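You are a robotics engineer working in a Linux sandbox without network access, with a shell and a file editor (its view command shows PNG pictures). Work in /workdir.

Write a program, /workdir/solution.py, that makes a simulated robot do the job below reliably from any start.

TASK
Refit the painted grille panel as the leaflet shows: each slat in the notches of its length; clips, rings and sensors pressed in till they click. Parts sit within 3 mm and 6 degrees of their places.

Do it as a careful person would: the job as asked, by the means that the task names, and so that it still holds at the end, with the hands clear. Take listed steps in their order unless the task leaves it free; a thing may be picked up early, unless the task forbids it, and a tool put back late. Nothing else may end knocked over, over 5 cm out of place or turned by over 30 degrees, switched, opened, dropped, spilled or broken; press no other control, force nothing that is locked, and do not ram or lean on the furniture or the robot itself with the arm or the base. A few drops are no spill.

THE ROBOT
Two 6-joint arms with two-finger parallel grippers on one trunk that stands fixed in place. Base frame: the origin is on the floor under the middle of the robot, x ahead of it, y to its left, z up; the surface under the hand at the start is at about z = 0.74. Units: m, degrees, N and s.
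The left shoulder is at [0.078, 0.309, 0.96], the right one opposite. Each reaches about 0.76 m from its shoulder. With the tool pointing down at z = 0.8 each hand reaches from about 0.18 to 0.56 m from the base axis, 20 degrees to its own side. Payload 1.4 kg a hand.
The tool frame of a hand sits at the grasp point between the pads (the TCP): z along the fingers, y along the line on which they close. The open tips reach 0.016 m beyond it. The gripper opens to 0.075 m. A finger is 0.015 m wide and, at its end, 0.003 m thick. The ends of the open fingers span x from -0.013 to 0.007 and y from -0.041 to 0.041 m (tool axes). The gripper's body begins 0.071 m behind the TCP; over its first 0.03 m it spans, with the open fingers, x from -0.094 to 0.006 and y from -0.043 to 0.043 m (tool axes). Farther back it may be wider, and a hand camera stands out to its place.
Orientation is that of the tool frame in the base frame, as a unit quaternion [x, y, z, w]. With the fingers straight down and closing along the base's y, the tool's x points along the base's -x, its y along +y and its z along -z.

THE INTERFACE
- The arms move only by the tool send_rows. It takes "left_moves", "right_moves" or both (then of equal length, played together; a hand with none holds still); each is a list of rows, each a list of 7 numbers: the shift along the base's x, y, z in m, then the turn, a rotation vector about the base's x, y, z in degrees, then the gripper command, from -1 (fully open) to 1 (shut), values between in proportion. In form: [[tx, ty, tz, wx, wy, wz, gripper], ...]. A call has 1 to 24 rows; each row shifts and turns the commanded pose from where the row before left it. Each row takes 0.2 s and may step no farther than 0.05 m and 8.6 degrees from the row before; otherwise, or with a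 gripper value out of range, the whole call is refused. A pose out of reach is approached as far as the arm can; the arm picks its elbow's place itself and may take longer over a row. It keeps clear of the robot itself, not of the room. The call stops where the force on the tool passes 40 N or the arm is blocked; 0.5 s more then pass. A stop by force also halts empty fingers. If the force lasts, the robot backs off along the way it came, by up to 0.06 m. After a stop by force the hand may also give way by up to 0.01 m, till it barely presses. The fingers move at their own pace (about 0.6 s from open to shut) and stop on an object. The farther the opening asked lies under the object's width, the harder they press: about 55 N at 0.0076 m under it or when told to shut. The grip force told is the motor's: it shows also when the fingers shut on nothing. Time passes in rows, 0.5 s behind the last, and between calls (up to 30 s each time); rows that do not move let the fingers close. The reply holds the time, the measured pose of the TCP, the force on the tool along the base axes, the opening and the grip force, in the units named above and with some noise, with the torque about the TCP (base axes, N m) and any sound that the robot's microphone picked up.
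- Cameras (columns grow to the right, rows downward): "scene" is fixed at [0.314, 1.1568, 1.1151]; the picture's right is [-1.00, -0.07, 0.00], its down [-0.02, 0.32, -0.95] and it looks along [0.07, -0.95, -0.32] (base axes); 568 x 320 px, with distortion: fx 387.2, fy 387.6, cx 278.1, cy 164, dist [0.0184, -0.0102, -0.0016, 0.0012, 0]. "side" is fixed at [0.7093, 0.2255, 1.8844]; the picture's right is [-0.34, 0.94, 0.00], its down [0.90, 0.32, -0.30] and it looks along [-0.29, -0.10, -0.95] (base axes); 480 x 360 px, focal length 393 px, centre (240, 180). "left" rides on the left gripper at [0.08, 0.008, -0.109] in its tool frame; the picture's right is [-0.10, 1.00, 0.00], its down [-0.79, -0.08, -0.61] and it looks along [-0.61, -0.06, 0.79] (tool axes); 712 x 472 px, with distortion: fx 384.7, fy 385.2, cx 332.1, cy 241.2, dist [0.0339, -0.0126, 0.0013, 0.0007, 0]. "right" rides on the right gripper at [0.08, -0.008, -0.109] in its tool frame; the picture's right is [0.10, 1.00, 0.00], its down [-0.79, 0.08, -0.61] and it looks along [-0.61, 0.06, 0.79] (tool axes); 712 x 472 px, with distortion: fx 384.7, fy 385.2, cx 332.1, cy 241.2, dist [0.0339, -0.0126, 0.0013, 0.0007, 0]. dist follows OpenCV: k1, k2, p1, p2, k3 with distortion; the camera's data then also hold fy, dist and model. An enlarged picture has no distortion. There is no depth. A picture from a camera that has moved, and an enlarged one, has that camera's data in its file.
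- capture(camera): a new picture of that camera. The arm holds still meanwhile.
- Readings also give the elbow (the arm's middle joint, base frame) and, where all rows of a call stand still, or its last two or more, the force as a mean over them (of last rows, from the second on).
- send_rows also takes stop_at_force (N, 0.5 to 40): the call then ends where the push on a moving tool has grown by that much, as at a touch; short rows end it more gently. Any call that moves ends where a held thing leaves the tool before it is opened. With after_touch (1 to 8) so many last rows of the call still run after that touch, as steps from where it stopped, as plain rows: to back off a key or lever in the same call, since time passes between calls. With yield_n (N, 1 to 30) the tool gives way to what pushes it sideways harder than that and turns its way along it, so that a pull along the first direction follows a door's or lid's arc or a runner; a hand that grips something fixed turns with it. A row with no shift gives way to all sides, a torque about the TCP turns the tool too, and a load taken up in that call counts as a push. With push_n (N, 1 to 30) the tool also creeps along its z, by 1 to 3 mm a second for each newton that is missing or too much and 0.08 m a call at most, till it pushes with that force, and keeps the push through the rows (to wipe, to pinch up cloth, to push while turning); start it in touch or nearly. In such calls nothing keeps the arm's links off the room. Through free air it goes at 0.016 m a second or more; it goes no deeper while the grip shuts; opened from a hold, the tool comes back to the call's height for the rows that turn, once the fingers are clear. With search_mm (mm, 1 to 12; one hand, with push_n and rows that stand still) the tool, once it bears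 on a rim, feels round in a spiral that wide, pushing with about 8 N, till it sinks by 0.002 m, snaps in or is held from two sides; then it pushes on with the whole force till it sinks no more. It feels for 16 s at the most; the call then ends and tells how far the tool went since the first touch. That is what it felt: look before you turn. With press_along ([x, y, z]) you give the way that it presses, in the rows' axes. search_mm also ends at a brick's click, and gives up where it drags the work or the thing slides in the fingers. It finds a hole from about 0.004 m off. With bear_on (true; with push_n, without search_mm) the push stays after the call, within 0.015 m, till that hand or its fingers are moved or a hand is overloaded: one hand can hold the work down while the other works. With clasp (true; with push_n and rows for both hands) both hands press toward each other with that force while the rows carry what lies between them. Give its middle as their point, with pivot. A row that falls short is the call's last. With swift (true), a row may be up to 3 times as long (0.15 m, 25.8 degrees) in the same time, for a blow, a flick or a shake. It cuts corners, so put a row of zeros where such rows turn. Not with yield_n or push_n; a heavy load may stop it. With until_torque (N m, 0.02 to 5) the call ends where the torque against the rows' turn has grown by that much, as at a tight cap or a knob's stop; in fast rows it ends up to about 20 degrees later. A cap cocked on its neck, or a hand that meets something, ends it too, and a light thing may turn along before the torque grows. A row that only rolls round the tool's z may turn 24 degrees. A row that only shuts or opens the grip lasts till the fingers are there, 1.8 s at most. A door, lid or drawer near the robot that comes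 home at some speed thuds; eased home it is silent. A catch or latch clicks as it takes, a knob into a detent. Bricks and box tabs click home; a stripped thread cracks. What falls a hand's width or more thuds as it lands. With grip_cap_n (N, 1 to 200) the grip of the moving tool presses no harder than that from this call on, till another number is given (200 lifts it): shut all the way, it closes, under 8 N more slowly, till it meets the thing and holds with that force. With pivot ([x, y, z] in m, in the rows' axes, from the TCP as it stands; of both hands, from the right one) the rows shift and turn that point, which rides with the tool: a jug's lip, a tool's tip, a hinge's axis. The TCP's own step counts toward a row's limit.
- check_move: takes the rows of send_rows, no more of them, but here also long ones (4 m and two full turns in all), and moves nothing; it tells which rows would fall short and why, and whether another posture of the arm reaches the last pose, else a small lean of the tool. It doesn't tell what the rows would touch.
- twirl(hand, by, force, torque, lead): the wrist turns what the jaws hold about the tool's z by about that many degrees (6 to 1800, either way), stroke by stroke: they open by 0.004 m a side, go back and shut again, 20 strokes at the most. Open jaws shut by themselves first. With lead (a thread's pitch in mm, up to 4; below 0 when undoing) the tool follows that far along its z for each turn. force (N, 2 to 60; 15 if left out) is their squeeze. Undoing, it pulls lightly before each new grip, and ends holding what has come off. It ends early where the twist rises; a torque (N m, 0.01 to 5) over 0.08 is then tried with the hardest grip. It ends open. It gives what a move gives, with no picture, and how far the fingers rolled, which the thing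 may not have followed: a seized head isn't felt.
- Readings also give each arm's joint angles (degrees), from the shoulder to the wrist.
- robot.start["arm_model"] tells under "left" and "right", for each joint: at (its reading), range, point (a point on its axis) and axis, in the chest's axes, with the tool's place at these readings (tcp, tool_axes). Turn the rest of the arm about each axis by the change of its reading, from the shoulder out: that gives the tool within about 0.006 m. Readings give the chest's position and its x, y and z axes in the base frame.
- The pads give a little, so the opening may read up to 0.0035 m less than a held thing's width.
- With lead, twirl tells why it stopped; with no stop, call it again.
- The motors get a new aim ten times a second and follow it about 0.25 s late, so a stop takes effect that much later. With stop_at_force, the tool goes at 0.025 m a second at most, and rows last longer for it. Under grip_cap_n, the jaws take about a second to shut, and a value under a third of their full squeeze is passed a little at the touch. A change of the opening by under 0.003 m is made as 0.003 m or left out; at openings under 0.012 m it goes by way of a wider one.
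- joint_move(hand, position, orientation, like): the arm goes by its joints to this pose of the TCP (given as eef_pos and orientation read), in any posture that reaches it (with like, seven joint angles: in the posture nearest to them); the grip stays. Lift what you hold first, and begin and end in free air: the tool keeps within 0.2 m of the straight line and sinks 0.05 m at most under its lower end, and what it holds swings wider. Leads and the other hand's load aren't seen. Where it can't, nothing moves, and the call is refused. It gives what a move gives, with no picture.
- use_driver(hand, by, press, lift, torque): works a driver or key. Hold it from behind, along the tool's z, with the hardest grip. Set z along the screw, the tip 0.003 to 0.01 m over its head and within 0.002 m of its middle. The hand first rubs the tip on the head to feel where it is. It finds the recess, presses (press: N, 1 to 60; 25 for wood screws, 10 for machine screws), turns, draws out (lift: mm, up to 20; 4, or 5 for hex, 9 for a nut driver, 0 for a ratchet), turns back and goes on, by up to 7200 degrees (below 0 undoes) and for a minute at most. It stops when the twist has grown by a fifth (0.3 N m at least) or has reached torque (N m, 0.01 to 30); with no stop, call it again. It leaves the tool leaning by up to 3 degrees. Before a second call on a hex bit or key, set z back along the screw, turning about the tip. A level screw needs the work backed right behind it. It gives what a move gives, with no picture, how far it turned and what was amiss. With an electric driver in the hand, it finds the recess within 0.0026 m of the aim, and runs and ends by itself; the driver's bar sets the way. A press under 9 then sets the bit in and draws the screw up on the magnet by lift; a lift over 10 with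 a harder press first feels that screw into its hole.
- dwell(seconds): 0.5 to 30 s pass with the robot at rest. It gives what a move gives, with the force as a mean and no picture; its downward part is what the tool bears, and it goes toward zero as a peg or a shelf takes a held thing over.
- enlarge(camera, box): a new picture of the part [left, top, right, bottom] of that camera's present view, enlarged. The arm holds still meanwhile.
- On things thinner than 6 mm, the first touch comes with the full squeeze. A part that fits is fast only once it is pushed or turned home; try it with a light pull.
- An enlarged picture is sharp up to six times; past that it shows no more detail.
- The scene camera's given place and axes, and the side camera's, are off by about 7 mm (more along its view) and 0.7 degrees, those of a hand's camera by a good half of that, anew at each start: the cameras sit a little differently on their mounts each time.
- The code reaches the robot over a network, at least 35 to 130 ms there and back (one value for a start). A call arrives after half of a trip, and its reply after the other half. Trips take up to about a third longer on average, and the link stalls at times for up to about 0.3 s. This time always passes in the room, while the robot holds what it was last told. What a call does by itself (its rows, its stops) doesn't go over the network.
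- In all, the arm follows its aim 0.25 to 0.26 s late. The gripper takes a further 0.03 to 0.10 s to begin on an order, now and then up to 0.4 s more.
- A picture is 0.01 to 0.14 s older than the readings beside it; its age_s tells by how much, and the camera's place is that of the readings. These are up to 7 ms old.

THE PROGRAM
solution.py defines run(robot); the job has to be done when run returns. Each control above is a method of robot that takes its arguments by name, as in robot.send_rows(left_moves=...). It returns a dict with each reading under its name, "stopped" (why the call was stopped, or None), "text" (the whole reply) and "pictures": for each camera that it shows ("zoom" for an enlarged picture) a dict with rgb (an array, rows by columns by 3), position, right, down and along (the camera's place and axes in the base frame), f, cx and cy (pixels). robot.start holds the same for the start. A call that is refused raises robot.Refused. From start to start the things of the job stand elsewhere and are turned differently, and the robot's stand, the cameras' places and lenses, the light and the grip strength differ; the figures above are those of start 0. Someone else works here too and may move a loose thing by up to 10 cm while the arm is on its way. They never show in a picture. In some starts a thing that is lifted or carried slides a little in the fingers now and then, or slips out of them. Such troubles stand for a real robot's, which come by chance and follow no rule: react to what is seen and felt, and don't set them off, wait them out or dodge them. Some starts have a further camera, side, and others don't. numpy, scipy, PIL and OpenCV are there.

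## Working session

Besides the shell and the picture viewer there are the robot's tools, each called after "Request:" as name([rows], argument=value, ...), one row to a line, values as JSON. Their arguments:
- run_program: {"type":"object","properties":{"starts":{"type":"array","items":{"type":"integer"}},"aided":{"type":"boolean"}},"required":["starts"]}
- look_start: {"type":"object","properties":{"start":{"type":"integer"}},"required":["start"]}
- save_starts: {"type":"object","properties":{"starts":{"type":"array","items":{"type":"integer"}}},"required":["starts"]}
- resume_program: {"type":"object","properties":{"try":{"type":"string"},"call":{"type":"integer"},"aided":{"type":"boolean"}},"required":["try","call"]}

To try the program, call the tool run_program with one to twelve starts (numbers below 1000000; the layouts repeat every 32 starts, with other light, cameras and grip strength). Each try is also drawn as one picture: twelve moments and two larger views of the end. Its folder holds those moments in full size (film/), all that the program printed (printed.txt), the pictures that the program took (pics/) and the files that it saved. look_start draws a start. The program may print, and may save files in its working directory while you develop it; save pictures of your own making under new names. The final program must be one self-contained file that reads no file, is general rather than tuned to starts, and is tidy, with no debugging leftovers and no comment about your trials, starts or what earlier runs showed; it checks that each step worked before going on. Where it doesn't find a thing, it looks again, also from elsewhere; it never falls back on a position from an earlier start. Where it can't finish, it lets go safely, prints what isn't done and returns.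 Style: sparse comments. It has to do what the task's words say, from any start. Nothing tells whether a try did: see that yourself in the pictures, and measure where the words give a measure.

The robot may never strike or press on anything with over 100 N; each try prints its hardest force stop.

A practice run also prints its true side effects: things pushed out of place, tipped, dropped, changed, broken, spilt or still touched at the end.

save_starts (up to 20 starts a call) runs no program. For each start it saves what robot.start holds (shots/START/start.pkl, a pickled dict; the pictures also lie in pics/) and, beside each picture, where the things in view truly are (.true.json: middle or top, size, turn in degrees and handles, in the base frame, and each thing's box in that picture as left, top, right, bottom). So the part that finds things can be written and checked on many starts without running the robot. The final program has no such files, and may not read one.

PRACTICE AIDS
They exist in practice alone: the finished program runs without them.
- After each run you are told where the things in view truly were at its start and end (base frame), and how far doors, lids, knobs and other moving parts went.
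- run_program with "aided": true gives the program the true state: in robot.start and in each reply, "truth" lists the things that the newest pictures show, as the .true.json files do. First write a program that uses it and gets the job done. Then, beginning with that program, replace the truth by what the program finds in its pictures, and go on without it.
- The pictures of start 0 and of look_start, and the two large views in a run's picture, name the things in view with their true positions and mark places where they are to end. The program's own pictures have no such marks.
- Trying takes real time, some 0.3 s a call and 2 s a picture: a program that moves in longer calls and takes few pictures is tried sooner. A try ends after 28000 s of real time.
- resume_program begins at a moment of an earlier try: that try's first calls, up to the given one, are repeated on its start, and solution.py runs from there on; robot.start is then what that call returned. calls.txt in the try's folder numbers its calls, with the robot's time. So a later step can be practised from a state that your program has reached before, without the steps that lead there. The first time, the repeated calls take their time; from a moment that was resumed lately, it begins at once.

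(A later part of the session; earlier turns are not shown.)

```bash
cd /workdir && cat src/i_hands.py
```

```text
# ---------------------------------------------------------------- taking and putting parts

AIMS = grid(span(7 * MM, 0.5 * MM), span(7 * MM, 0.5 * MM))

# Stages of laying a long part in (mm and degrees): rows, the first end's height, the slant, that end's shifts along and aside, the swing.
INTO_NOTCH = np.array([(0, 14, 4.5, 19, 4, 0), (3, 4.5, 4.5, 19, 4, 0), (5, 4.5, 4.5, 7, 4, 0), (11, 4.5, 4.5, 3, -12, 0),
                       (4, 2, 4.5, -4, 0, 0), (2, 2, 4.5, -4, 0, 0)])
ONTO_BOSS = np.array([(0, 8, 9, -3, 0, 0), (5, 4.3, 9, -3, 0.9, 0), (3, 3.7, 9, -2, -1.3, 0), (3, 3.3, 9, -1, 1.4, 0),
                      (3, 2.9, 9, 0, -1.6, 0), (3, 2.5, 9, 1.3, 1.7, 0), (3, 2, 9, 2.6, -1.9, 0), (4, 1.5, 9, 4, 0.5, 0)])
LOWERING = np.array([(4, 0.5, 3.6, 0, 0, 0), (3, 0, 3.2, 0, 0, 0.6), (4, 0, 2.7, 0, 0, -0.8), (4, -0.5, 2.2, 0, 0, 1),
                     (5, -1, 1.6, 0, 0, -1.5), (8, -1, 1, 0, 0, 2.4), (12, -1, 0.3, 0, 0, -3.5), (14, -1, -0.5, 0, 0, 4),
                     (8, -1.5, -1.2, 0, 0, 0), (4, -3, 0, 0, 0, 0)])


def row_by_row(stages):
    times = np.cumsum(stages[:, 0])
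    return np.array([np.interp(np.arange(times[0], times[-1] + 1), times, column) for column in stages[:, 1:].T]).T


def way_out(tool, height):
    """The tool's pose once it has risen, along its pads, till the fingertips are at this height."""
    up = unit(UP - tool[:3, 1] * tool[2, 1])
    return shift(*up * (height - apply(tool, TIP_CORNERS)[:, 2].min())) @ tool


def enters(tips):
    """How likely a part whose tip comes down at each of tips is to enter a seat that lies at each of AIMS."""
    return 1 / (1 + (np.linalg.norm(tips[..., None, :] - AIMS, axis=-1) / (1.4 * MM)) ** 6)


class Hands(Bench):
    def others(self, part):
        return self.fixtures() + self.placed(part)

    def refute(self, part, why="isn't where it was"):
        self.refuted.append(part)
        raise Gone(part, why)

    def identify(self, part, kinds):
        """Tells a slat's length from a view that shows both of its ends."""
        views, doubted = [], False
        for _ in range(4):
            corners = part.middle + apply(spin(heading(part.T[:3, 0])), grid((-0.15, 0.15), (-0.02, 0.02), [0]))
            views.append(self.view_of(corners, 0.27, unlike=views))
            best, *rest = sorted((fit_resting(views[-1], kind, part.T, self.others(part), 10 * MM) for kind in kinds), key=lambda seen: -seen.score)
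            note("identify", [(s.kind.name, round(s.score, 2), round(s.sight, 2)) for s in [best] + rest])
            keep("ident%d" % _REC.n, (pack(views[-1]), best.kind.name, best.T))
            if best.score < (0.4 if doubted else 0.15):
                self.refute(part)
            if best.score < 0.4:
                doubted = True
                continue
            part.kind, part.T = best.kind, raised(best.T, part.T[2, 3] - best.T[2, 3])
            if best.sight > 0.97 and all(best.score > 1.12 * other.score for other in rest):
                return
        raise Gone(part, "can't be told from the others")

    def spot(self, arm, part):
        """Measures a resting part from close by. Its apparent size mends the hand's height."""
        view = self.look(arm)
        rise = 1.5 if part.kind.round else 0.3 if view.located or part.kind in SLATS else 2
        seen = fit_resting(view, part.kind, part.T, self.others(part), 12 * MM, rise * MM, any_way=False)
        if seen.score < 0.6:
            reach = 24 if part.kind.round and not view.located else 12
            seen = fit_resting(view, part.kind, part.T, self.others(part), reach * MM, rise * MM)
        note("spot", part.kind.name, round(seen.score, 2), getattr(seen, "dev", ""), "moved", ((seen.middle - part.middle) / MM).round(1), view.located)
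        keep("spot%d" % _REC.n, (pack(view), part.kind.name, seen.T, part.T))
        leeway = 0.1 if part.astray or part.kind in SLATS else 0
        if seen.edges < 0.5 - leeway or seen.score < 0.25 - leeway:
            arm.failures.append(arm.tool)
            self.refute(part)
        higher = seen.middle[2] - part.middle[2]
        part.T, part.score = raised(seen.T, -higher), max(seen.score, part.score)
        arm.error[2] -= higher

    def approach(self, arm, part, prices):
        """Brings the open hand over a part, and returns the pose to grip at."""
        G, own = grips(part.kind)
        limit = np.inf
        for look in range(4):
            if prices is None:
                cost, poses, openings = seizings(arm, part, self.relief())
            else:
                cost, poses, openings = takings(arm, part.kind, part.T, G, self.relief())
                cost = cost + own + prices
            if not cost.min() < limit:
                break
            limit = min(limit, cost.min() + 5)
            k = (cost + look * np.linalg.norm(gap(arm.tool, poses)[:, 3:], axis=1) / (5 * DEG)).argmin()
            hover = way_out(poses[k], max(part.corners[:, 2].max() + 14 * MM, TALLEST + 3 * MM))
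            miss = gap(arm.tool, hover)
            note("take", arm.side, part.kind.name, "cost", round(cost[k], 1), "tilt", attitude(poses[k]), "miss", (miss / UNITS).round(1))
            if look and norm(miss[:3]) < 14 * MM and norm(miss[3:]) < 12 * DEG:
                if openings[k] != arm.opening:
                    arm.grip(openings[k])
                arm.settle(hover, 1.2 * MM, tries=2)
                return poses[k]
            self.travel(arm, hover, openings[k])
            self.spot(arm, part)
        arm.failures.append(arm.tool)
        raise Trouble(f"a {part.kind.name} can't be reached as planned")

    def take(self, arm, part, prices=None):
        """Lifts a part. prices: what each of its usual grips will cost afterwards; without them any grip will do."""
        goal = self.approach(arm, part, prices)
        hover, opening = arm.tool, arm.opening
        least, most = (0.6 * opening - 7 * MM, opening - 6 * MM) if prices is None else part.kind.width + np.array([-4.5, 0.4]) * MM
        blocked = arm.move(goal, pace=10 * MM) or gap(goal, arm.tool)[2] > 6 * MM
        if not blocked:
            arm.settle(goal, 1.0 * MM, tries=2)
            note("at part", (gap(arm.tool, goal) / UNITS).round(1))
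            arm.grip(0)
            note("gripped", round(arm.width / MM, 1))
            if part.kind is TRIM and arm.width > most + 1.5 * MM:
                # The pads have caught its plate, so the hand is lower than reckoned.
                arm.grip(opening)
                arm.error[2] -= 3.5 * MM
                arm.settle(goal, 1.0 * MM, tries=2)
                arm.grip(0)
                note("gripped again", round(arm.width / MM, 1))
        if blocked or not least < arm.width < most:
            arm.grip(opening)
            arm.withdraw(hover)
            arm.failures.append(goal)
            raise Gone(part, "wasn't gripped")
        hold = inv(arm.tool) @ part.T
        hold = hold if prices is None and part.kind.round else squared(part.kind, hold)
        arm.load, arm.hold, arm.origin = part, hold, arm.tool
        if prices is None or part.astray:
            with contextlib.suppress(Trouble):
                arm.origin = self.room_for(arm, part, hold, arm.tool @ hold)
        arm.move(raised(arm.tool, 25 * MM), pace=10 * MM)
        self.check_hold(arm, first=True)

    def check_hold(self, arm, first=False):
        """Measures how the part lies in the hand. Returns whether the panel showed where the hand is."""
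        view, part = self.look(arm), arm.load
        tool = view.T @ inv(arm.mount)
        pads, start = apply(tool, PADS), tool @ arm.hold
        if part.kind.round:
            sigma = np.array([1.5 * MM, 0.5 * MM, 1.2 * MM, 0.7 * DEG, 2 * DEG, 0.7 * DEG])
        else:
            sigma = np.array([1.0 * MM, 0.4 * MM, 0.3 * MM, 0.4 * DEG, 0.2 * DEG, 0.5 * DEG])
        swivel = 8 if part.kind.round else 1 if part.kind in SLATS else 4
        tight, loose = scatter(tool, sigma * (1 if first else 0.5)), scatter(tool, (4 * MM, 0.6 * MM, 3 * MM, DEG, swivel * DEG, DEG))
        fit = refine([view], part.shape, start, tight, pads, self.others(part))
        if fit.score < 0.6:
            better = max(fit.score + 0.2, 0.55)
            for cov in (scatter(tool, sigma), loose):
                slid = pin_down([view], part.shape, start, cov, pads, self.others(part), 0.9, guesses=loose)
                note("SLID?", round(fit.score, 2), fit.count, round(slid.score, 2), slid.count)
                if slid.score > better and slid.count > 0.6 * fit.count:
                    fit, better = slid, slid.score + 0.1
        note("hold", round(fit.score, 2), fit.count, (gap(shift(*PADS), inv(tool) @ fit.T @ inv(arm.hold) @ shift(*PADS)) / UNITS).round(1), "width", round(arm.width / MM, 1), view.located)
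        keep("hold%d" % _REC.n, (pack(view), part.kind.name, fit.T, start))
        if fit.score < 0.33:
            arm.failures.append(arm.origin)
            raise Trouble(f"a {part.kind.name} lies askew in the fingers")
        part.T, arm.hold = fit.T, inv(tool) @ fit.T
        tell(self, part)  # dev
        return view.located

    def present(self, arm, place, posed, dip=0):
        """Brings the held part to posed(its pose at place), and returns that pose at place, dipped by so many degrees at most."""
        part, target = arm.load, None
        relief = self.relief(part)
        for look in range(4):
            if target is None or np.isinf(berth(arm, raised(target, 3.5 * MM)[None] @ inv(arm.hold), part.kind.width + 4 * MM, relief)[0]):
                cost, poses = puttings(arm, part.kind, raised(place, 2.5 * MM), inv(arm.hold)[None], relief, span(dip, 3))
                note("put", round(cost[0], 1), attitude(poses[0]))
                if np.isinf(cost[0]):
                    arm.failures.append(arm.origin)
                    raise Trouble(f"a {part.kind.name} can't be put in place with this hold")
                target = poses[0] @ arm.hold
                target[:3, 3] = place[:3, 3]
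            goal = posed(target) @ inv(arm.hold)
            miss = gap(arm.tool, goal)
            note("present", "miss", (miss / UNITS).round(1))
            if look and norm(miss[:3]) < 6 * MM and norm(miss[3:]) < 3 * DEG:
                break
            if norm(miss[:3]) < 20 * MM and norm(miss[3:]) < 15 * DEG:
                arm.move(goal)
            else:
                self.travel(arm, goal)
            if not self.check_hold(arm) and any(place is seat for seat in part.kind.seats):
                arm.move(raised(goal, 35 * MM))
                self.look(arm)
                arm.move(posed(target) @ inv(arm.hold))
        return target

    def lay_in(self, arm, seat):
        """A long part goes in slanted, first with the end under the camera. A slat's end slides along the window's edge till its
        notch catches it, a trim's is rocked onto its boss. The other end is swung while it sinks, till it drops."""
        part, kind = arm.load, arm.load.kind
        inset, entering = (6, INTO_NOTCH) if kind in SLATS else (12.25, ONTO_BOSS)
        end = shift(kind.ends[1, 0] + inset * MM)

        def posed(target, height, slant, along, aside, swing):
            return target @ end @ shift(along * MM, aside * MM, height * MM) @ spin(swing * DEG) @ turn(1, -slant * DEG) @ inv(end)

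        for sweep, offset in ((1, 0), (1.4, 0), (1.4, 2), (1.4, -2), (1.7, 0)):
            target = self.present(arm, seat, lambda target: raised(posed(target, *entering[0, 1:]), 4 * MM))
            stages = entering * (1, 1, 1, 1, sweep * np.sign(target[0, 1]), 1) + (0, 0, 0, 0, offset, 0)
            poses = [posed(target, *stance) @ inv(arm.hold) for stance in row_by_row(stages)]
            arm.move(raised(poses[0], 2 * MM))
            arm.settle(poses[0], 1.0 * MM, lever=0.12, tries=3)
            stopped = arm.trace(poses)
            along, aside, height = (inv(target @ end) @ part.T @ end)[:3, 3] / MM
            note("ENTERED", kind.name, np.round((along, aside, height), 1), (gap(poses[-1], arm.tool) / UNITS).round(1), arm.force)
            tell(self, arm.load)  # dev
            if not stopped and (kind is TRIM or max(along, height) < 6):
                stages = np.vstack([stages[-1], LOWERING + np.array([0, 0, 0, along - 3, aside, 0]) * (kind in SLATS)])
                poses = [posed(target, *stance) @ inv(arm.hold) for stance in row_by_row(stages)]
                stopped = arm.trace(poses)
                note("HEIGHT", kind.name, round(gap(target @ inv(arm.hold), arm.tool)[2] / MM, 1), (gap(target, arm.load.T) / UNITS).round(1), arm.force)
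                tell(self, arm.load)  # dev
                if not stopped and gap(target @ inv(arm.hold), arm.tool)[2] < 3 * MM:
                    arm.trace([poses[-1], raised(arm.tool, -1 * MM)])
                    return
            arm.withdraw(raised(arm.tool, kind.entry + 8 * MM - gap(target @ inv(arm.hold), arm.tool)[2]))
        arm.failures.append(arm.tool)
        raise Trouble(f"a {kind.name} won't go in")

    def sink(self, arm, goal, heights):
        """Lowers the hand towards goal by stages, circling a little, for as long as it follows. Returns its height over goal."""
        s = np.linspace(0, 1, 9)
        circling = 0.9 * MM * np.sin(np.pi * s) * [np.cos(3 * np.pi * s), np.sin(3 * np.pi * s)]
        for high, low in zip(heights, heights[1:]):
            stopped = arm.trace(shift(*circling, high + s * (low - high)) @ goal)
            height = gap(goal, arm.tool)[2]
            note("    sink", round(low / MM, 1), (gap(goal, arm.tool) / UNITS).round(1), arm.force)
            if stopped or height > low + 2.6 * MM:
                break
        if not stopped and height > low + 1.5 * MM:
            arm.trace([raised(goal, low), raised(goal, height - 1 * MM)])
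        return height

    def feel_in(self, arm, seat):
        """A round part is dipped where it is likeliest to go in, given where earlier dips met the rim.
        The doubt is greatest along the camera's ray, and a tilted hand creeps ahead as it sinks."""
        kind = arm.load.kind
        untried = np.ones(len(AIMS))
        stages = np.linspace(kind.entry - 5 * MM, 0.5 * MM, 1 + int(np.ceil((kind.entry - 5.5 * MM) / (5 * MM))))
        axes, rim = [], kind.entry
        for dip in range(12):
            if dip % 3 == 0:
                target = self.present(arm, seat, lambda target: raised(target, rim + 7 * MM), dip=9)
                axes.append(arm.hold[:3, 2])
                if angle_between(axes[0], axes[-1]) > 6 * DEG:
                    raise Trouble(f"a {kind.name} has turned in the fingers")
                ray = unit(seat[:3, 3] - apply(arm.tool, arm.mount[:3, 3]))[:2]
                spread = np.linalg.cholesky((1.5 * MM) ** 2 * np.eye(2) + (3 * MM) ** 2 * np.outer(ray, ray))
                likely = (1 + (np.linalg.solve(spread, (AIMS + 1.2 * MM * arm.tool[:2, 2]).T) ** 2).sum(0)) ** -2
            aim = AIMS[(enters(AIMS) @ (likely * untried)).argmax()]
            goal = shift(*aim) @ target @ inv(arm.hold)
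            arm.move(raised(goal, rim + 3.5 * MM))
            arm.settle(raised(goal, rim + 2 * MM), 0.7 * MM, tries=3)
            untried *= 1 - 0.85 * enters(arm.load.T[:2, 3] - seat[:2, 3])
            note("  dip", dip, (aim / MM).round(1), (gap(goal, arm.tool) / UNITS).round(1))
            height = self.sink(arm, goal, [rim + 2 * MM, *stages])
            note("HEIGHT", kind.name, round(height / MM, 1))
            tell(self, arm.load)  # dev
            if height < 5 * MM:
                return
            rim = np.clip(height + 1 * MM, rim, kind.entry + 6 * MM)
            arm.withdraw(raised(arm.tool, max(rim + 3.5 * MM - height, 4.5 * MM)))
        arm.failures.append(arm.tool)
        raise Trouble(f"a {kind.name} won't go in")

    def push(self, part, force):
        """Presses with the fingertips on a part that stands in its seat. Returns whether it clicked."""
        relief = self.relief(part)
        options = [(*pushings(arm, part, relief), arm) for arm in self.arms]
        cost, goal, opening, arm = min(options, key=lambda option: option[0] + (option[3].side in self.parked))
        note("push", arm.side, round(cost, 1), attitude(goal))
        if np.isinf(cost):
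            raise Trouble(f"a {part.kind.name} can't be pressed")
        hover = raised(goal, 22 * MM)
        self.travel(arm, hover, opening)
        if not self.sits(part, [self.look(arm)]):
            self.confirm(part)
            self.travel(arm, hover, opening)
            self.look(arm)
        arm.move(raised(goal, 10 * MM))
        arm.settle(raised(goal, 8 * MM), 0.8 * MM, tries=2)
        arm.clicked = False
        for _ in range(5):
            stopped = arm.press(force)
            note("  pushed", (gap(goal, arm.tool) / UNITS).round(1), arm.clicked, arm.force)
            if stopped or arm.clicked or arm.force[2] > force:
                break
        tell(self, part)  # dev
        arm.withdraw(hover)
        return arm.clicked

    def let_go(self, arm):
        part, arm.load = arm.load, None
        arm.grip(arm.width + 8.5 * MM)
        arm.withdraw(way_out(arm.tool, part.corners[:, 2].max() + 14 * MM))

    def free_places(self, part, rest, turns):
        """Poses on the table, among the parts' first places and in so many turns of 30 degrees, with room round the part."""
        relief = self.relief(part)
        room = cv2.distanceTransform((relief.maps[0] == 0).astype(np.uint8), cv2.DIST_L2, 3) * MM
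        points, places = grid(span(0.4, 0.02), span(0.6, 0.02)), []
        for T in spin(30 * DEG * np.arange(turns)) @ rest:
            outlines = points[:, None] + apply(T, part.shape.points)[:, :2]
            inside = (outlines @ self.table[:, :2].T + self.table[:, 2]).max((1, 2)) < 0
            clear = inside * room[tuple(((outlines - relief.LOW) / MM).astype(int).T)].min(0)
            enough = np.clip(0.7 * clear.max(), 12 * MM, (32 if part.kind.round else 18) * MM)
            places += [shift(x, y, TABLE) @ T for x, y in thinned(points[clear > enough], 24)]
        return np.reshape(places, (-1, 4, 4))

    def room_for(self, arm, part, hold, T):
        """The tool's pose for laying a part on a free place, with the same side up as at T."""
        poses = self.free_places(part, part.kind.grounded(pose(T[:3, :3])), 12) @ inv(hold)
        cost = berth(arm, poses, part.kind.width + 14 * MM, self.relief(part)) + np.abs(arm.reach(poses) - 0.36) / (40 * MM)
        if not np.isfinite(cost).any():
            raise Trouble(f"there is no room for a {part.kind.name}")
        return poses[cost.argmin()]

    def hand_over(self, giver, taker):
        """Passes the held part to the other hand, in a grip with which that can lay it down the right way up."""
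        part = giver.load
        cost, meet, grip = meeting(giver, taker, self.relief(part))
        note("meeting", round(cost, 1))
        if np.isinf(cost):
            giver.failures.append(giver.origin)
            raise Trouble(f"a {part.kind.name} can't be turned over")
        origin = self.room_for(taker, part, inv(grip), UPRIGHT)
        self.travel(giver, meet)
        giver.failures.append(meet)
        self.parked.discard(taker.side)
        self.follow(taker, part.T @ grip @ shift(0, 0, -BACK_OFF), min(part.kind.width + 24 * MM, OPEN))
        for distance, doubt in ((50 * MM, 1), (28 * MM, 0.4)):
            taker.move(part.T @ grip @ shift(0, 0, -distance), pace=15 * MM)
            view = taker.look()
            cov = np.diag([6 * MM * doubt] * 3 + [4 * DEG * doubt] * 3) ** 2
            fit = pin_down([view], part.shape, part.T, cov, part.middle, [(hand_shape(giver.width), giver.tool)], 0.9)
            note("offered", round(fit.score, 2), fit.count, (gap(part.T, fit.T) / UNITS).round(1))
            keep("hold%d" % _REC.n, (pack(view), part.kind.name, fit.T, part.T))
            part.T = fit.T if fit.score > 0.45 else part.T
        if not taker.move(part.T @ grip, pace=10 * MM):
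            taker.settle(part.T @ grip, 1.0 * MM, tries=2)
            taker.grip(0)
            note("taken over", round(taker.width / MM, 1))
        if not abs(taker.width - part.kind.width) < 5 * MM:
            taker.grip(part.kind.width + 24 * MM)
            taker.move(taker.tool @ shift(0, 0, -BACK_OFF), pace=15 * MM)
            raise Trouble(f"a {part.kind.name} wasn't taken over")
        giver.load = None
        taker.load, taker.hold, taker.origin = part, squared(part.kind, inv(taker.tool) @ part.T), origin
        giver.grip(giver.width + 16 * MM)
        giver.move(giver.tool @ shift(0, 0, -BACK_OFF / 2), pace=10 * MM)
        taker.move(taker.tool @ shift(0, 0, -BACK_OFF))

    def put_back(self, arm):
        """Lays the held part down where it was taken, or on the free place that was chosen for it."""
        part = arm.load
        self.travel(arm, raised(arm.origin, 30 * MM))
        sunk = max(TABLE - apply(arm.origin @ arm.hold, part.shape.hull)[:, 2].min(), 0)
        arm.move(raised(arm.origin, sunk + 4 * MM), pace=8 * MM)
        arm.move(raised(arm.origin, sunk), pace=2 * MM)
        self.let_go(arm)
        raise Gone(part, "was put back")

    def lay_down(self, arm, place):
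        part = arm.load
        target = self.present(arm, place, lambda target: raised(target, 20 * MM), dip=30 * part.kind.round)
        target = raised(target, TABLE - apply(target, part.shape.hull)[:, 2].min())
        arm.move(raised(target, 3 * MM) @ inv(arm.hold), pace=8 * MM)
        arm.move(raised(target, -1 * MM) @ inv(arm.hold), pace=2 * MM)
        note("  laid down", (gap(target, part.T) / UNITS).round(1), arm.force)
        self.let_go(arm)
        part.T, part.astray = place, False

    def sits(self, part, views):
        """Whether the views show the part in its seat, rather than on the rim or elsewhere."""
        kind, others = part.kind, self.others(part)
        sigma = (MM, MM, 2 * MM, 2 * DEG, 2 * DEG, DEG) if kind.round else (0.6 * MM, 0.6 * MM, MM, 0.5 * DEG, 0.3 * DEG, 0.3 * DEG)
        seated = refine(views, part.shape, part.T, scatter(part.T, sigma), None, others)
        sigma = (2 * MM, 2 * MM, 5 * MM, 5 * DEG, 5 * DEG, DEG) if kind.round else (2 * MM, 2 * MM, 4 * MM, 0.5 * DEG, 2 * DEG, 0.8 * DEG)
        free = pin_down(views, part.shape, part.T, scatter(part.T, sigma), part.middle, others)
        best = free if free.score > seated.score + 0.06 else seated
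        like = np.mean([likeness(view, part.shape, best.T, others)[0] for view in views])
        note("SITS", kind.name, [(round(f.score, 2), f.count, round(kind.apart(f.T, part.T) / MM, 1)) for f in (seated, free)], round(like, 2), [v.located for v in views])
        keep("seat%d" % _REC.n, (pack(views[-1]), kind.name, best.T, part.T, [pack(v) for v in views[:-1]], [(p.kind.name, p.T) for p in self.parts if p is not part]))
        tell(self, part)  # dev
        return best.score * like > (0.3 if kind in SLATS else 0.4) and kind.apart(best.T, part.T) < kind.entry / 2

    def confirm(self, part):
        """Looks at a part in its seat from two sides, and from a third if these leave a doubt."""
        views = []
        for _ in range(3):
            views.append(self.view_of(apply(part.T, 1.1 * part.shape.hull), 0.25, unlike=views, axis=part.T[:3, 0] * (not part.kind.round)))
            if len(views) > 1 and self.sits(part, views[-2:]):
                return
        raise Gone(part, "isn't in its seat")
```

```bash
cd /workdir && cat src/g_bench.py src/h_grasp.py
```

```text
# ---------------------------------------------------------------- what is known of the bench

class Bench:
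    """The arms, and all that their cameras have shown."""

    def __init__(self, robot):
        chest = frame(robot.start["chest axes"], robot.start["chest position"])
        self.robot = robot
        self.calibration = Calibration({side: Chain(robot.start["arm_model"][side], chest) for side in ("left", "right")})
        self.arms = [Arm(robot, side, self.calibration) for side in ("left", "right")]
        self.parts = []
        self.refuted = []
        self.parked = set()
        self.leaflet = None
        self.blocks = []
        self.fixed = None
        self.table = None
        self.surveyed = False
        self.greys = {arm.side: [] for arm in self.arms}

    def from_base(self, T):
        return inv(self.calibration.panel()) @ T

    def fixtures(self):
        unknown = (box_shape((570, 950), (-250, 600), (740, 900)), self.from_base(np.eye(4)))
        return [(PANEL, np.eye(4)), (STAND, self.from_base(np.eye(4))), unknown if self.leaflet is None else (LEAFLET, self.leaflet)] + self.blocks

    def placed(self, but=None):
        return [(part.shape, part.T) for part in self.parts if part is not but]

    def relief(self, but=None):
        if not self.surveyed:
            return Relief(self.fixtures() + [(box_shape((-750, 650), (-900, 900), (-30, 50)), np.eye(4))])
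        if self.fixed is None:
            self.fixed = Relief(self.fixtures())
        return Relief(self.placed(but), self.fixed)

    def outline_of(self, arm):
        points = hand_points(arm.opening if arm.load is None else arm.width, arm.mount[:3, 3])
        if arm.load is None:
            return points
        load = apply(arm.hold, arm.load.shape.points)
        return np.vstack([points, np.c_[load, np.zeros(len(load))]])

    def travel(self, arm, goal, opening=0.0):
        for other in self.arms:
            if other is not arm:
                self.park(other)
        self.parked.discard(arm.side)
        self.follow(arm, goal, opening)

    def follow(self, arm, goal, opening=0.0):
        relief = self.relief(arm.load)
        depth = relief.depth(arm.tool[None], self.outline_of(arm), 2)[0]
        if depth > -3 * MM:
            arm.withdraw(raised(arm.tool, depth + 12 * MM))
        if arm.load is None:
            arm.opening = opening
        for _ in range(3):
            legs = route(arm, goal, self.outline_of(arm), relief)
            if legs is None:
                break
            stopped = arm.send(arm.steps(legs))
            arm.error = np.zeros(6)
            miss = gap(arm.tool, goal)
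            note("travel", arm.side, (goal[:3, 3] / MM).round(), "miss", (miss[:3] / MM).round(1), (miss[3:] / DEG).round(1), stopped)
            if norm(miss[:3]) < 15 * MM and norm(miss[3:]) < 6 * DEG:
                return
            note("SHORT", stopped)
            if stopped not in (None, "out of reach"):
                arm.move(raised(arm.tool, 30 * MM))
        arm.failures.append(goal)
        raise Trouble("the hand finds no clear way")

    def park(self, arm):
        if arm.side not in self.parked:
            outward = np.sign(arm.chain.base[1])
            self.follow(arm, self.calibration.tool(arm.side, np.array([55 * outward, -5, 95, 85, 0, 0]) * DEG))
            self.parked.add(arm.side)

    def look(self, arm):
        view = arm.look()
        if arm.load is not None:
            arm.load.T = arm.tool @ arm.hold
        view.located = self.locate(arm, view)
        self.greys[arm.side] += filter(None, [view.table_grey()])
        view.grey = np.median(self.greys[arm.side][-9:] or [view.grey])
        return view

    def locate(self, arm, view):
        """Finds the panel in a view, which tells where the hand truly is and sharpens the calibration."""
        laden, others = copy.copy(view), self.placed(arm.load)
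        if arm.load is not None:
            laden.riders = view.riders + [(arm.load.shape, inv(arm.mount) @ arm.hold)]
        cov = self.calibration.doubt(arm.side, arm.q)
        doubt = np.sqrt(np.trace(cov[:3, :3])) + 0.3 * np.sqrt(np.trace(cov[3:, 3:]))
        if doubt > 12 * MM:
            share, start = sight_panel(view, span(12 * DEG if self.calibration.views else np.pi, 3 * DEG))
            note("paint", round(share, 2))
            if share < 0.12:
                return False
            start = refine([laden], PANEL, start, 4 * cov, view.eye, others, ((16, 8), (12, 6)), np.eye(4)).T
            fit = pin_down([laden], PANEL, start, 4 * cov, view.eye, others, 0.8, np.eye(4), np.diag([3 * MM] * 3 + [0.7 * DEG] * 3) ** 2)
        else:
            fit = pin_down([laden], PANEL, np.eye(4), 4 * cov, view.eye, others, 0.8, guesses=2 * cov)
            if fit.count > 30 and fit.score < 0.85:
                cov = self.calibration.doubt(arm.side, arm.q, 0.8 * DEG)
                wider = pin_down([laden], PANEL, np.eye(4), 4 * cov, view.eye, others, guesses=cov)
                note("wider", round(fit.score, 2), fit.count, round(wider.score, 2), wider.count)
                fit = wider if wider.score > fit.score + 0.06 and wider.count > 30 else fit
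        note("locate", arm.side, "doubt", round(doubt / MM, 1), "score", round(fit.score, 2), fit.count, "off", (gap(view.T, inv(fit.T) @ view.T) / UNITS).round(2))
        if fit.count < 16 or fit.score < 0.7 + 0.004 * max(50 - fit.count, 0):
            return False
        view.T = inv(fit.T) @ view.T
        self.calibration.add(arm.side, arm.q, view.T, fit.cov)
        arm.error = gap(self.calibration.tool(arm.side, arm.q), view.T @ inv(arm.mount))
        return True

    def view_of(self, targets, distance, arms=None, unlike=(), axis=(0, 0, 0), steep=False):
        """A view of some points by the arm that has the best one, from another side (of axis) than the views in unlike."""
        for attempt in range(4):
            arm, T = self.viewpoint(np.reshape(targets, (-1, 3)), distance, arms or self.arms, unlike, axis, steep)
            try:
                self.travel(arm, T)
                return self.look(arm)
            except Trouble:
                if attempt == 3:
                    raise

    def viewpoint(self, targets, distance, arms, unlike, axis, steep):
        relief, options = self.relief(), []
        across = np.eye(3) - np.outer(axis, axis)
        for arm in arms:
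            poses, cost = viewpoints(arm, targets, distance, self.outline_of(arm), relief)
            cameras = poses @ arm.mount
            cost += 30 * steep * (1 - unit(cameras[:, :3, 3] - targets.mean(0))[:, 2])
            for view in unlike:
                turned = np.linalg.norm(gap(view.T, cameras)[:, 3:], axis=1)
                parallax = np.arccos(np.clip(unit((cameras[:, :3, 3] - targets.mean(0)) @ across) @ unit((view.eye - targets.mean(0)) @ across), -1, 1))
                cost = cost + 5 * np.maximum(1 - turned / (70 * DEG), 0) + 6 * np.maximum(1 - parallax / (35 * DEG), 0)
            options.append((cost.min() + 2 * (arm.side in self.parked), arm, poses[cost.argmin()]))
        cost, arm, T = min(options, key=lambda option: option[0])
        if not np.isfinite(cost):
            raise Trouble("no camera can be brought there")
        return arm, T

    def measure_mounts(self):
        for arm in self.arms:
            picture = self.robot.start["pictures"][arm.side]
            for _ in range(3):
                mount, score = fit_fingers([View(picture, arm.nominal_mount)], arm.width)
                note("fingers", arm.side, round(score, 2), (gap(arm.nominal_mount, mount)[:3] / MM).round(1))
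                if score > 0.7:
                    self.calibration.mounts[arm.side] = mount
                    break
                arm.move(shift(0.03, 0, 0.01) @ arm.tool)
                picture = arm.picture()
            arm.grip(0)

    def find_panel(self):
        for x, y in ((0.48, 0.15), (0.48, 0.4), (0.48, -0.1), (0.33, 0.15), (0.6, 0.15)):
            view = self.view_of(self.from_base(shift(x, y, 0.76))[:3, 3], 0.38, self.arms[:1] if y > 0 else self.arms[1:])
            if view.located:
                return view
        raise Trouble("the panel can't be found")

    def sweep(self, known):
        """Tool poses for each arm which, with the known views, show the whole table within reach."""
        x, y = grid(np.arange(0.18, 0.8, 0.03), np.arange(-0.51, 0.79, 0.03)).T
        cells = self.from_base(shift(x, y, 0.75))[np.hypot(x - 0.06, np.abs(y) - 0.3) < 0.76, :3, 3]
        relief = self.relief()
        cells = cells[Relief(self.fixtures()).height(cells) < TABLE + 10 * MM]
        wanted = np.ones(len(cells)) - sum(sharpness(view, view.T[None], cells)[0] for view in known)
        azimuth, out, z, yaw, tilt = grid(span(66 * DEG, 11 * DEG), (0.26, 0.34, 0.42, 0.48), (-0.03, 0.03, 0.08), span(108 * DEG, 27 * DEG), span(15 * DEG, 15 * DEG)).T
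        options, gains = [], []
        for arm in self.arms:
            poses = self.from_base(shift(*arm.chain.base) @ spin(azimuth) @ shift(out, 0, z) @ tool_turn(yaw, tilt))
            poses = poses[strain(arm, poses) < 1]
            poses = poses[relief.depth(poses, self.outline_of(arm), 3) < -20 * MM]
            options += [(arm, T) for T in poses]
            sample = arm.view(arm.lens)
            gains += [sharpness(sample, batch @ arm.mount, cells) for batch in batches(poses, 200)]
        gains, chosen = np.vstack(gains), []
        while len(chosen) < 20:
            worth = np.minimum(gains, np.maximum(wanted, 0)) @ np.maximum(wanted, 0)
            if worth.max() < 2:
                break
            chosen.append(options[worth.argmax()])
            wanted = wanted - gains[worth.argmax()]
        return chosen

    def calibrate(self, arm):
        near = np.sign(arm.base[1]) * (0.05 if arm.side == "left" else 0.14)
        views = []
        while sum(view.located for view in views) < 4 and len(views) < 8:
            views.append(self.view_of((0, near, 0), (0.33, 0.3, 0.24, 0.3)[len(views) % 4], [arm], views))
        return views

    def look_ahead(self, arm):
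        """Views of the far side of the table, till one shows the leaflet."""
        views = []
        for aside, tilt in ((0, 15), (0.05, 25), (-0.05, 8)):
            self.travel(arm, self.from_base(shift(0.42, self.calibration.values[1] + aside, 0.93) @ tool_turn(0, tilt * DEG)))
            views.append(self.look(arm))
            self.leaflet = find_leaflet(views[-1])
            if self.leaflet is not None:
                break
        return views

    def visit(self, arm, poses):
        views = []
        while poses:
            apart = np.abs(self.calibration.angles(arm.side, np.array(poses))[0] - arm.q).max(1)
            with contextlib.suppress(Trouble):
                self.travel(arm, poses.pop(apart.argmin()))
                views.append(self.look(arm))
        return views

    def survey(self):
        self.measure_mounts()
        self.scan([self.find_panel()] + self.calibrate(self.arms[0]) + self.look_ahead(self.arms[0]))
        sure = [part.corners[:, :2] for part in self.parts if part.score > 0.7]
        self.table = ConvexHull(np.vstack(sure + [PANEL.hull[:, :2]])).equations

    def scan(self, views, fallen=()):
        """Adds to some views till they show the whole table, and takes stock of what lies on it."""
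        stations = self.sweep(views)
        for arm in self.arms:
            if sum(side == arm.side for side, *_ in self.calibration.views) < 3:
                views += self.calibrate(arm)
            views += self.visit(arm, [T for owner, T in stations if owner is arm])
        for view in views:
            if not view.located:
                view.T = self.calibration.tool(*view.source) @ self.calibration.mount(view.source[0])
        corners = self.from_base(shift(*grid((0.15, 0.8), (-0.53, 0.8), [0]).T))[:, :2, 3]
        self.blocks, self.fixed = [], None
        evidence = Evidence(views, corners.min(0), corners.max(0), TABLE, self.fixtures())
        self.blocks = evidence.blocks()
        for part in self.parts:
            part.score *= 1 if part.astray else 0.6
        self.take_stock(find_parts(views, evidence, [family for family in FAMILIES if self.lacking(family)], self.fixtures(), fallen))
        self.surveyed = True
        keep("survey%d" % _REC.n, dict(views=[pack(v) for v in views], values=self.calibration.values, mounts=self.calibration.mounts))

    def lacking(self, family):
        return sum(len(kind.seats) for kind in family) - sum(part.kind in family and part.seat is not None for part in self.parts)

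    def loose(self, family):
        return [part for part in self.parts if part.kind in family and part.seat is None]

    def take_stock(self, found):
        """Adds newly seen parts, and keeps the surest of each family. What a close look has refuted counts for less."""
        for part in found:
            alike = [other for other in self.refuted if other.kind.width == part.kind.width and abs(other.T[2, 2] - part.T[2, 2]) < 0.5]
            part.score *= 0.6 ** sum(overlap(part, other) > 0.6 for other in alike)
        seated = [part for part in self.parts if part.seat is not None]
        loose = distinct(found + self.loose(KINDS))
        self.parts = seated + [part for family in FAMILIES for part in [part for part in loose if part.kind in family][:self.lacking(family)]]
        note("stock", [(part.kind.name[:9], round(float(part.score), 2), *(part.middle[:2] / MM).round().astype(int).tolist()) for part in self.loose(KINDS)])


# ---------------------------------------------------------------- choosing how to hold a part

TIP_CORNERS = np.array([(6.3, 0, 16), (-7.3, 0, 16)]) * MM
PADS = np.array([-0.5, 0, 12]) * MM
DETOUR = 9.0
BACK_OFF = 90 * MM


def pinches(tilt):
    """Tool poses for these tilts, with the lowest part of the pads at the origin."""
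    G = tool_turn(0.0, tilt)
    across = -0.5 + 5.3 * np.sin(np.clip(1.8 * tilt, -np.pi / 2, np.pi / 2))
    G[:, 0, 3] = -(G[:, 0, 0] * across + G[:, 0, 2] * 16) * MM
    G[:, 2, 3] = -apply(G, TIP_CORNERS)[..., 2].min(1)
    return G


@functools.lru_cache(None)
def grips(kind):
    """Ways to hold a part: the tool's poses in its frame, and what each costs. The steep ones suit a part that isn't upright."""
    tilts = np.r_[np.arange(-54, 61, 3), -144, -132, -90, -72, 72, 90, 108, 120, 129, 135, 141, 147, 156] if kind.round else np.arange(-36, 55, 6)
    tilt, slide = grid(tilts * DEG, kind.slides).T
    G = shift(-slide, 0, kind.floor) @ pinches(tilt)
    steep = np.abs(tilt) > 65 * DEG
    G[steep, :3, 3] = kind.girth * UP - G[steep, :3, :3] @ PADS
    return G, ((np.abs(tilt) - steep * np.pi / 2) / (40 * DEG)) ** 2 + np.abs(slide - kind.slides[0]) / (40 * MM) + 2.5 * (tilt < -25 * DEG)


def stances(kind, T, G, leans=(0,), twists=(0,)):
    """Tool poses that hold a part at T in each way G: from all its like sides, leaning and twisted by these degrees."""
    if kind.round and np.abs(T[..., 2, 2]).min() > 0.9:
        sides, leans, twists = np.arange(36) * 10, (0,), (0,)
    else:
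        sides = (0, 180)
        T = T @ spin(np.arctan2(T[..., 2, 1], T[..., 2, 0])) if kind.round else T
    side, lean, twist = grid(sides, leans, twists).T * DEG
    poses = T[..., None, None, :, :] @ spin(side) @ G[:, None]
    if lean.any() or twist.any():
        pads = shift(*np.moveaxis(apply(poses, PADS), -1, 0))
        level = pads @ spin(np.arctan2(poses[..., 1, 1], poses[..., 0, 1]))
        poses = level @ spin(twist) @ turn(1, lean) @ inv(level) @ poses
    return poses, np.abs(lean) / (5 * DEG) + np.abs(twist) / (6 * DEG)


def berth(arm, poses, opening, relief):
    """What it costs to have the hand at these poses; infinite where it can't be."""
    flat, points = poses.reshape(-1, 4, 4), hand_points(opening, arm.mount[:3, 3])
    cost = strain(arm, flat)
    for level, price in ((0, np.inf), (1, 4.0), (2, 1.0), (3, 0.2)):
        open_ = np.isfinite(cost)
        cost[open_] += np.where(relief.depth(flat[open_], points, level) > -0.8 * MM, price, 0)
    open_ = np.isfinite(cost)
    cost[open_] += 0.3 * strain(arm, shift(0, 0, 35 * MM) @ flat[open_])
    return (cost + misgivings(arm, flat)).reshape(poses.shape[:-2])


def best_of(cost, *others):
    """The least cost along the last axis, and what goes with it."""
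    k = tuple(np.indices(cost.shape[:-1])) + (cost.argmin(-1),)
    return cost[k], *(other[k] for other in others)


def takings(arm, kind, T, G, relief, loose=True):
    """For a part at T and each way G: the cost, pose and opening at which the arm takes it best."""
    ways = [(6, span(32 * loose, 8), (0,))]
    if loose and not kind.round:
        ways.append((13, span(24, 12), (-45, -30, -15, 15, 30, 45)))
    options = []
    for margin, leans, twists in ways:
        opening = min(kind.width + 2 * margin * MM, OPEN)
        poses, cost = stances(kind, T, G, leans, twists)
        tips = hand_points(opening, np.zeros(3))
        foot = apply(T, kind.shape.hull)[..., 2].min(-1)[..., None, None]
        rise = np.maximum(foot + 2.4 * MM - apply(poses, tips[tips[:, 2] > 15 * MM, :3])[..., 2].min(-1), 0)
        poses[..., 2, 3] += rise
        cost = cost + np.where(rise > 5 * MM, np.inf, rise / (2 * MM)) + berth(arm, poses, opening, relief) + (margin > 6)
        options.append((cost, poses, np.full(cost.shape, opening)))
    return best_of(*(np.concatenate(column, T.ndim - 1) for column in zip(*options)))


def seizings(arm, part, relief):
    """Grips from above that will lift a part however it lies: their costs, poses and openings."""
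    kind = part.kind
    yaws = np.arange(36) * 10 * DEG if kind.round else heading(part.T[:3, 0]) + np.array([0, np.pi])
    slides, depths = np.unique(np.r_[kind.slides, 0, -kind.slides]), np.array([7, 4, 2, 0]) * MM
    slide, yaw, tilt, lean, depth = grid(slides, yaws, span(57 * DEG, 3 * DEG), span(24 * DEG, 8 * DEG), depths).T
    middles, facing = apply(part.T, np.c_[slide, 0 * slide, 0 * slide + kind.girth]), spin(yaw) @ turn(0, lean)
    across = facing[:, :3, 1]
    extents = across @ part.corners.T - (across * middles).sum(1)[:, None]
    middles += across * (extents.min(1) + extents.max(1))[:, None] / 2
    middles[:, 2] = np.maximum(middles[:, 2] - depth, part.corners[:, 2].min() + 2.4 * MM)
    poses, widths = shift(*middles.T) @ facing @ pinches(tilt), np.ptp(extents, axis=1)
    openings = np.minimum(np.round(widths / (3 * MM) + 4) * 3 * MM, OPEN)
    cost = (tilt / (40 * DEG)) ** 2 + np.abs(lean) / (8 * DEG) + (widths - widths.min()) / (3 * MM) + (7 * MM - depth) / (2 * MM)
    cost += np.abs(np.abs(slide) - kind.slides[0]) / (20 * MM)
    for opening in np.unique(openings):
        cost[openings == opening] += berth(arm, poses[openings == opening], opening, relief)
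    return cost, poses, openings


def dipped(poses, degrees):
    return poses @ shift(*PADS) @ turn(1, -degrees * DEG) @ shift(*-PADS)


def puttings(arm, kind, T, G, relief, dips=(0,)):
    """For each way G that a part is held: the cost and pose at which the arm puts it at T best, dipped by such degrees."""
    poses, cost = stances(kind, T, G, span(6, 2))
    poses = np.concatenate([dipped(poses, dip) for dip in dips], -3)
    cost = np.concatenate([4 * cost + abs(dip) for dip in dips])
    room = berth(arm, poses, kind.width + 4 * MM, relief)
    if kind.slant:
        room = np.maximum(room, berth(arm, raised(dipped(poses, kind.slant), 4 * MM), kind.width, relief))
    return best_of(cost + room, poses)


def pushings(arm, part, relief):
    """The cost and pose at which the arm's fingertips bear best on a part's top, and their opening."""
    opening = 45 * MM if part.kind is RING else 0.0
    tilt = np.arange(-15, 36, 5) * DEG
    G = tool_turn(0.0, tilt)
    G[:, 0, 3] = -(G[:, 0, 0] * (-0.5 + np.clip(tilt / (2 * DEG), -5, 5)) + G[:, 0, 2] * 16) * MM
    G[:, 2, 3] = part.shape.hull[:, 2].max() - apply(G, TIP_CORNERS)[..., 2].min(1)
    poses = stances(part.kind, part.T, G)[0]
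    cost = berth(arm, poses, opening, relief) + (tilt[:, None] / (15 * DEG)) ** 2
    return *best_of(cost.ravel(), poses.reshape(-1, 4, 4)), opening


def squared(kind, hold):
    """A part's pose in the tool frame once the pads have centred it and turned it square to them."""
    if kind.round:
        R = turn_onto(hold[:3, 2], hold[:3, 2] * (1, 0, 1))
    else:
        face = hold[:3, 1 + np.abs(hold[1, 1:3]).argmax()]
        R = turn_onto(face, face * (0, 1, 0))
    hold = shift(*PADS) @ pose(R) @ shift(*-PADS) @ hold
    hold = hold @ spin(np.arctan2(-hold[1, 0], hold[1, 1]) if kind.round else np.pi * (hold[0, 0] > 0))
    return shift(0, -apply(hold, kind.shape.middle)[1], 0) @ hold


def meeting(giver, taker, relief):
    """Where one hand passes its part to the other: the giver's pose, and the taker's grip in the part's frame."""
    kind, width = giver.load.kind, giver.load.kind.width + 24 * MM
    G, own = grips(kind)
    sides = np.arange(0, 360, 30 if kind.round else 180) * DEG
    plain = np.abs(np.arctan2(-G[:, 2, 0], -G[:, 2, 2]) - 9 * DEG) < 34 * DEG
    G, own = (spin(sides)[:, None] @ G[plain]).reshape(-1, 4, 4), np.tile(own[plain], len(sides))
    giving, taking = hand_points(giver.width + 14 * MM, giver.mount[:3, 3]), hand_points(width, taker.mount[:3, 3])
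    apart = np.array([(cdist(apply(giver.hold @ grip, taking[:, :3]), giving[:, :3]) - 12 * MM * (taking[:, 3:] + giving[:, 3])).min() for grip in G])
    own = own + np.maximum(50 * MM - apart, 0) / (5 * MM)
    best = [k for k in np.argsort(own)[:30] if apart[k] > 15 * MM]
    x, y, z, yaw, tilt, lean = grid((0.33, 0.42), span(0.14, 0.07), (0.89, 0.96), np.arange(18) * 20 * DEG, span(90 * DEG, 15 * DEG), span(75 * DEG, 15 * DEG)).T
    poses = inv(giver.calibration.panel()) @ shift(x, y, z) @ tool_turn(yaw, tilt, lean)
    poses = poses[strain(giver, poses) < 1]
    poses = poses[strain(giver, poses @ shift(0, 0, -BACK_OFF / 2)) < 1]
    poses = poses[relief.depth(poses, giving, 3) < -30 * MM]
    options = [(np.inf, None, None)]
    for k in best:
        others = poses @ giver.hold @ G[k]
        cost = own[k] + strain(giver, poses) + strain(taker, others) + strain(taker, others @ shift(0, 0, -BACK_OFF))
        elbows = [arm.chain.joints(arm.calibration.angles(arm.side, T)[0]) for arm, T in ((giver, poses), (taker, others))]
        room = (elbows[0] - elbows[1])[..., 1].min(1) if giver.side == "left" else (elbows[1] - elbows[0])[..., 1].min(1)
        cost += np.where(room < 0.14, np.inf, np.maximum(0.26 - room, 0) / 0.03) + misgivings(giver, poses)
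        cost[np.isfinite(cost)] += np.where(relief.depth(others[np.isfinite(cost)], taking, 3) > -30 * MM, np.inf, 0)
        options.append((cost.min(), poses[cost.argmin()], G[k]))
    return min(options, key=lambda option: option[0])
```

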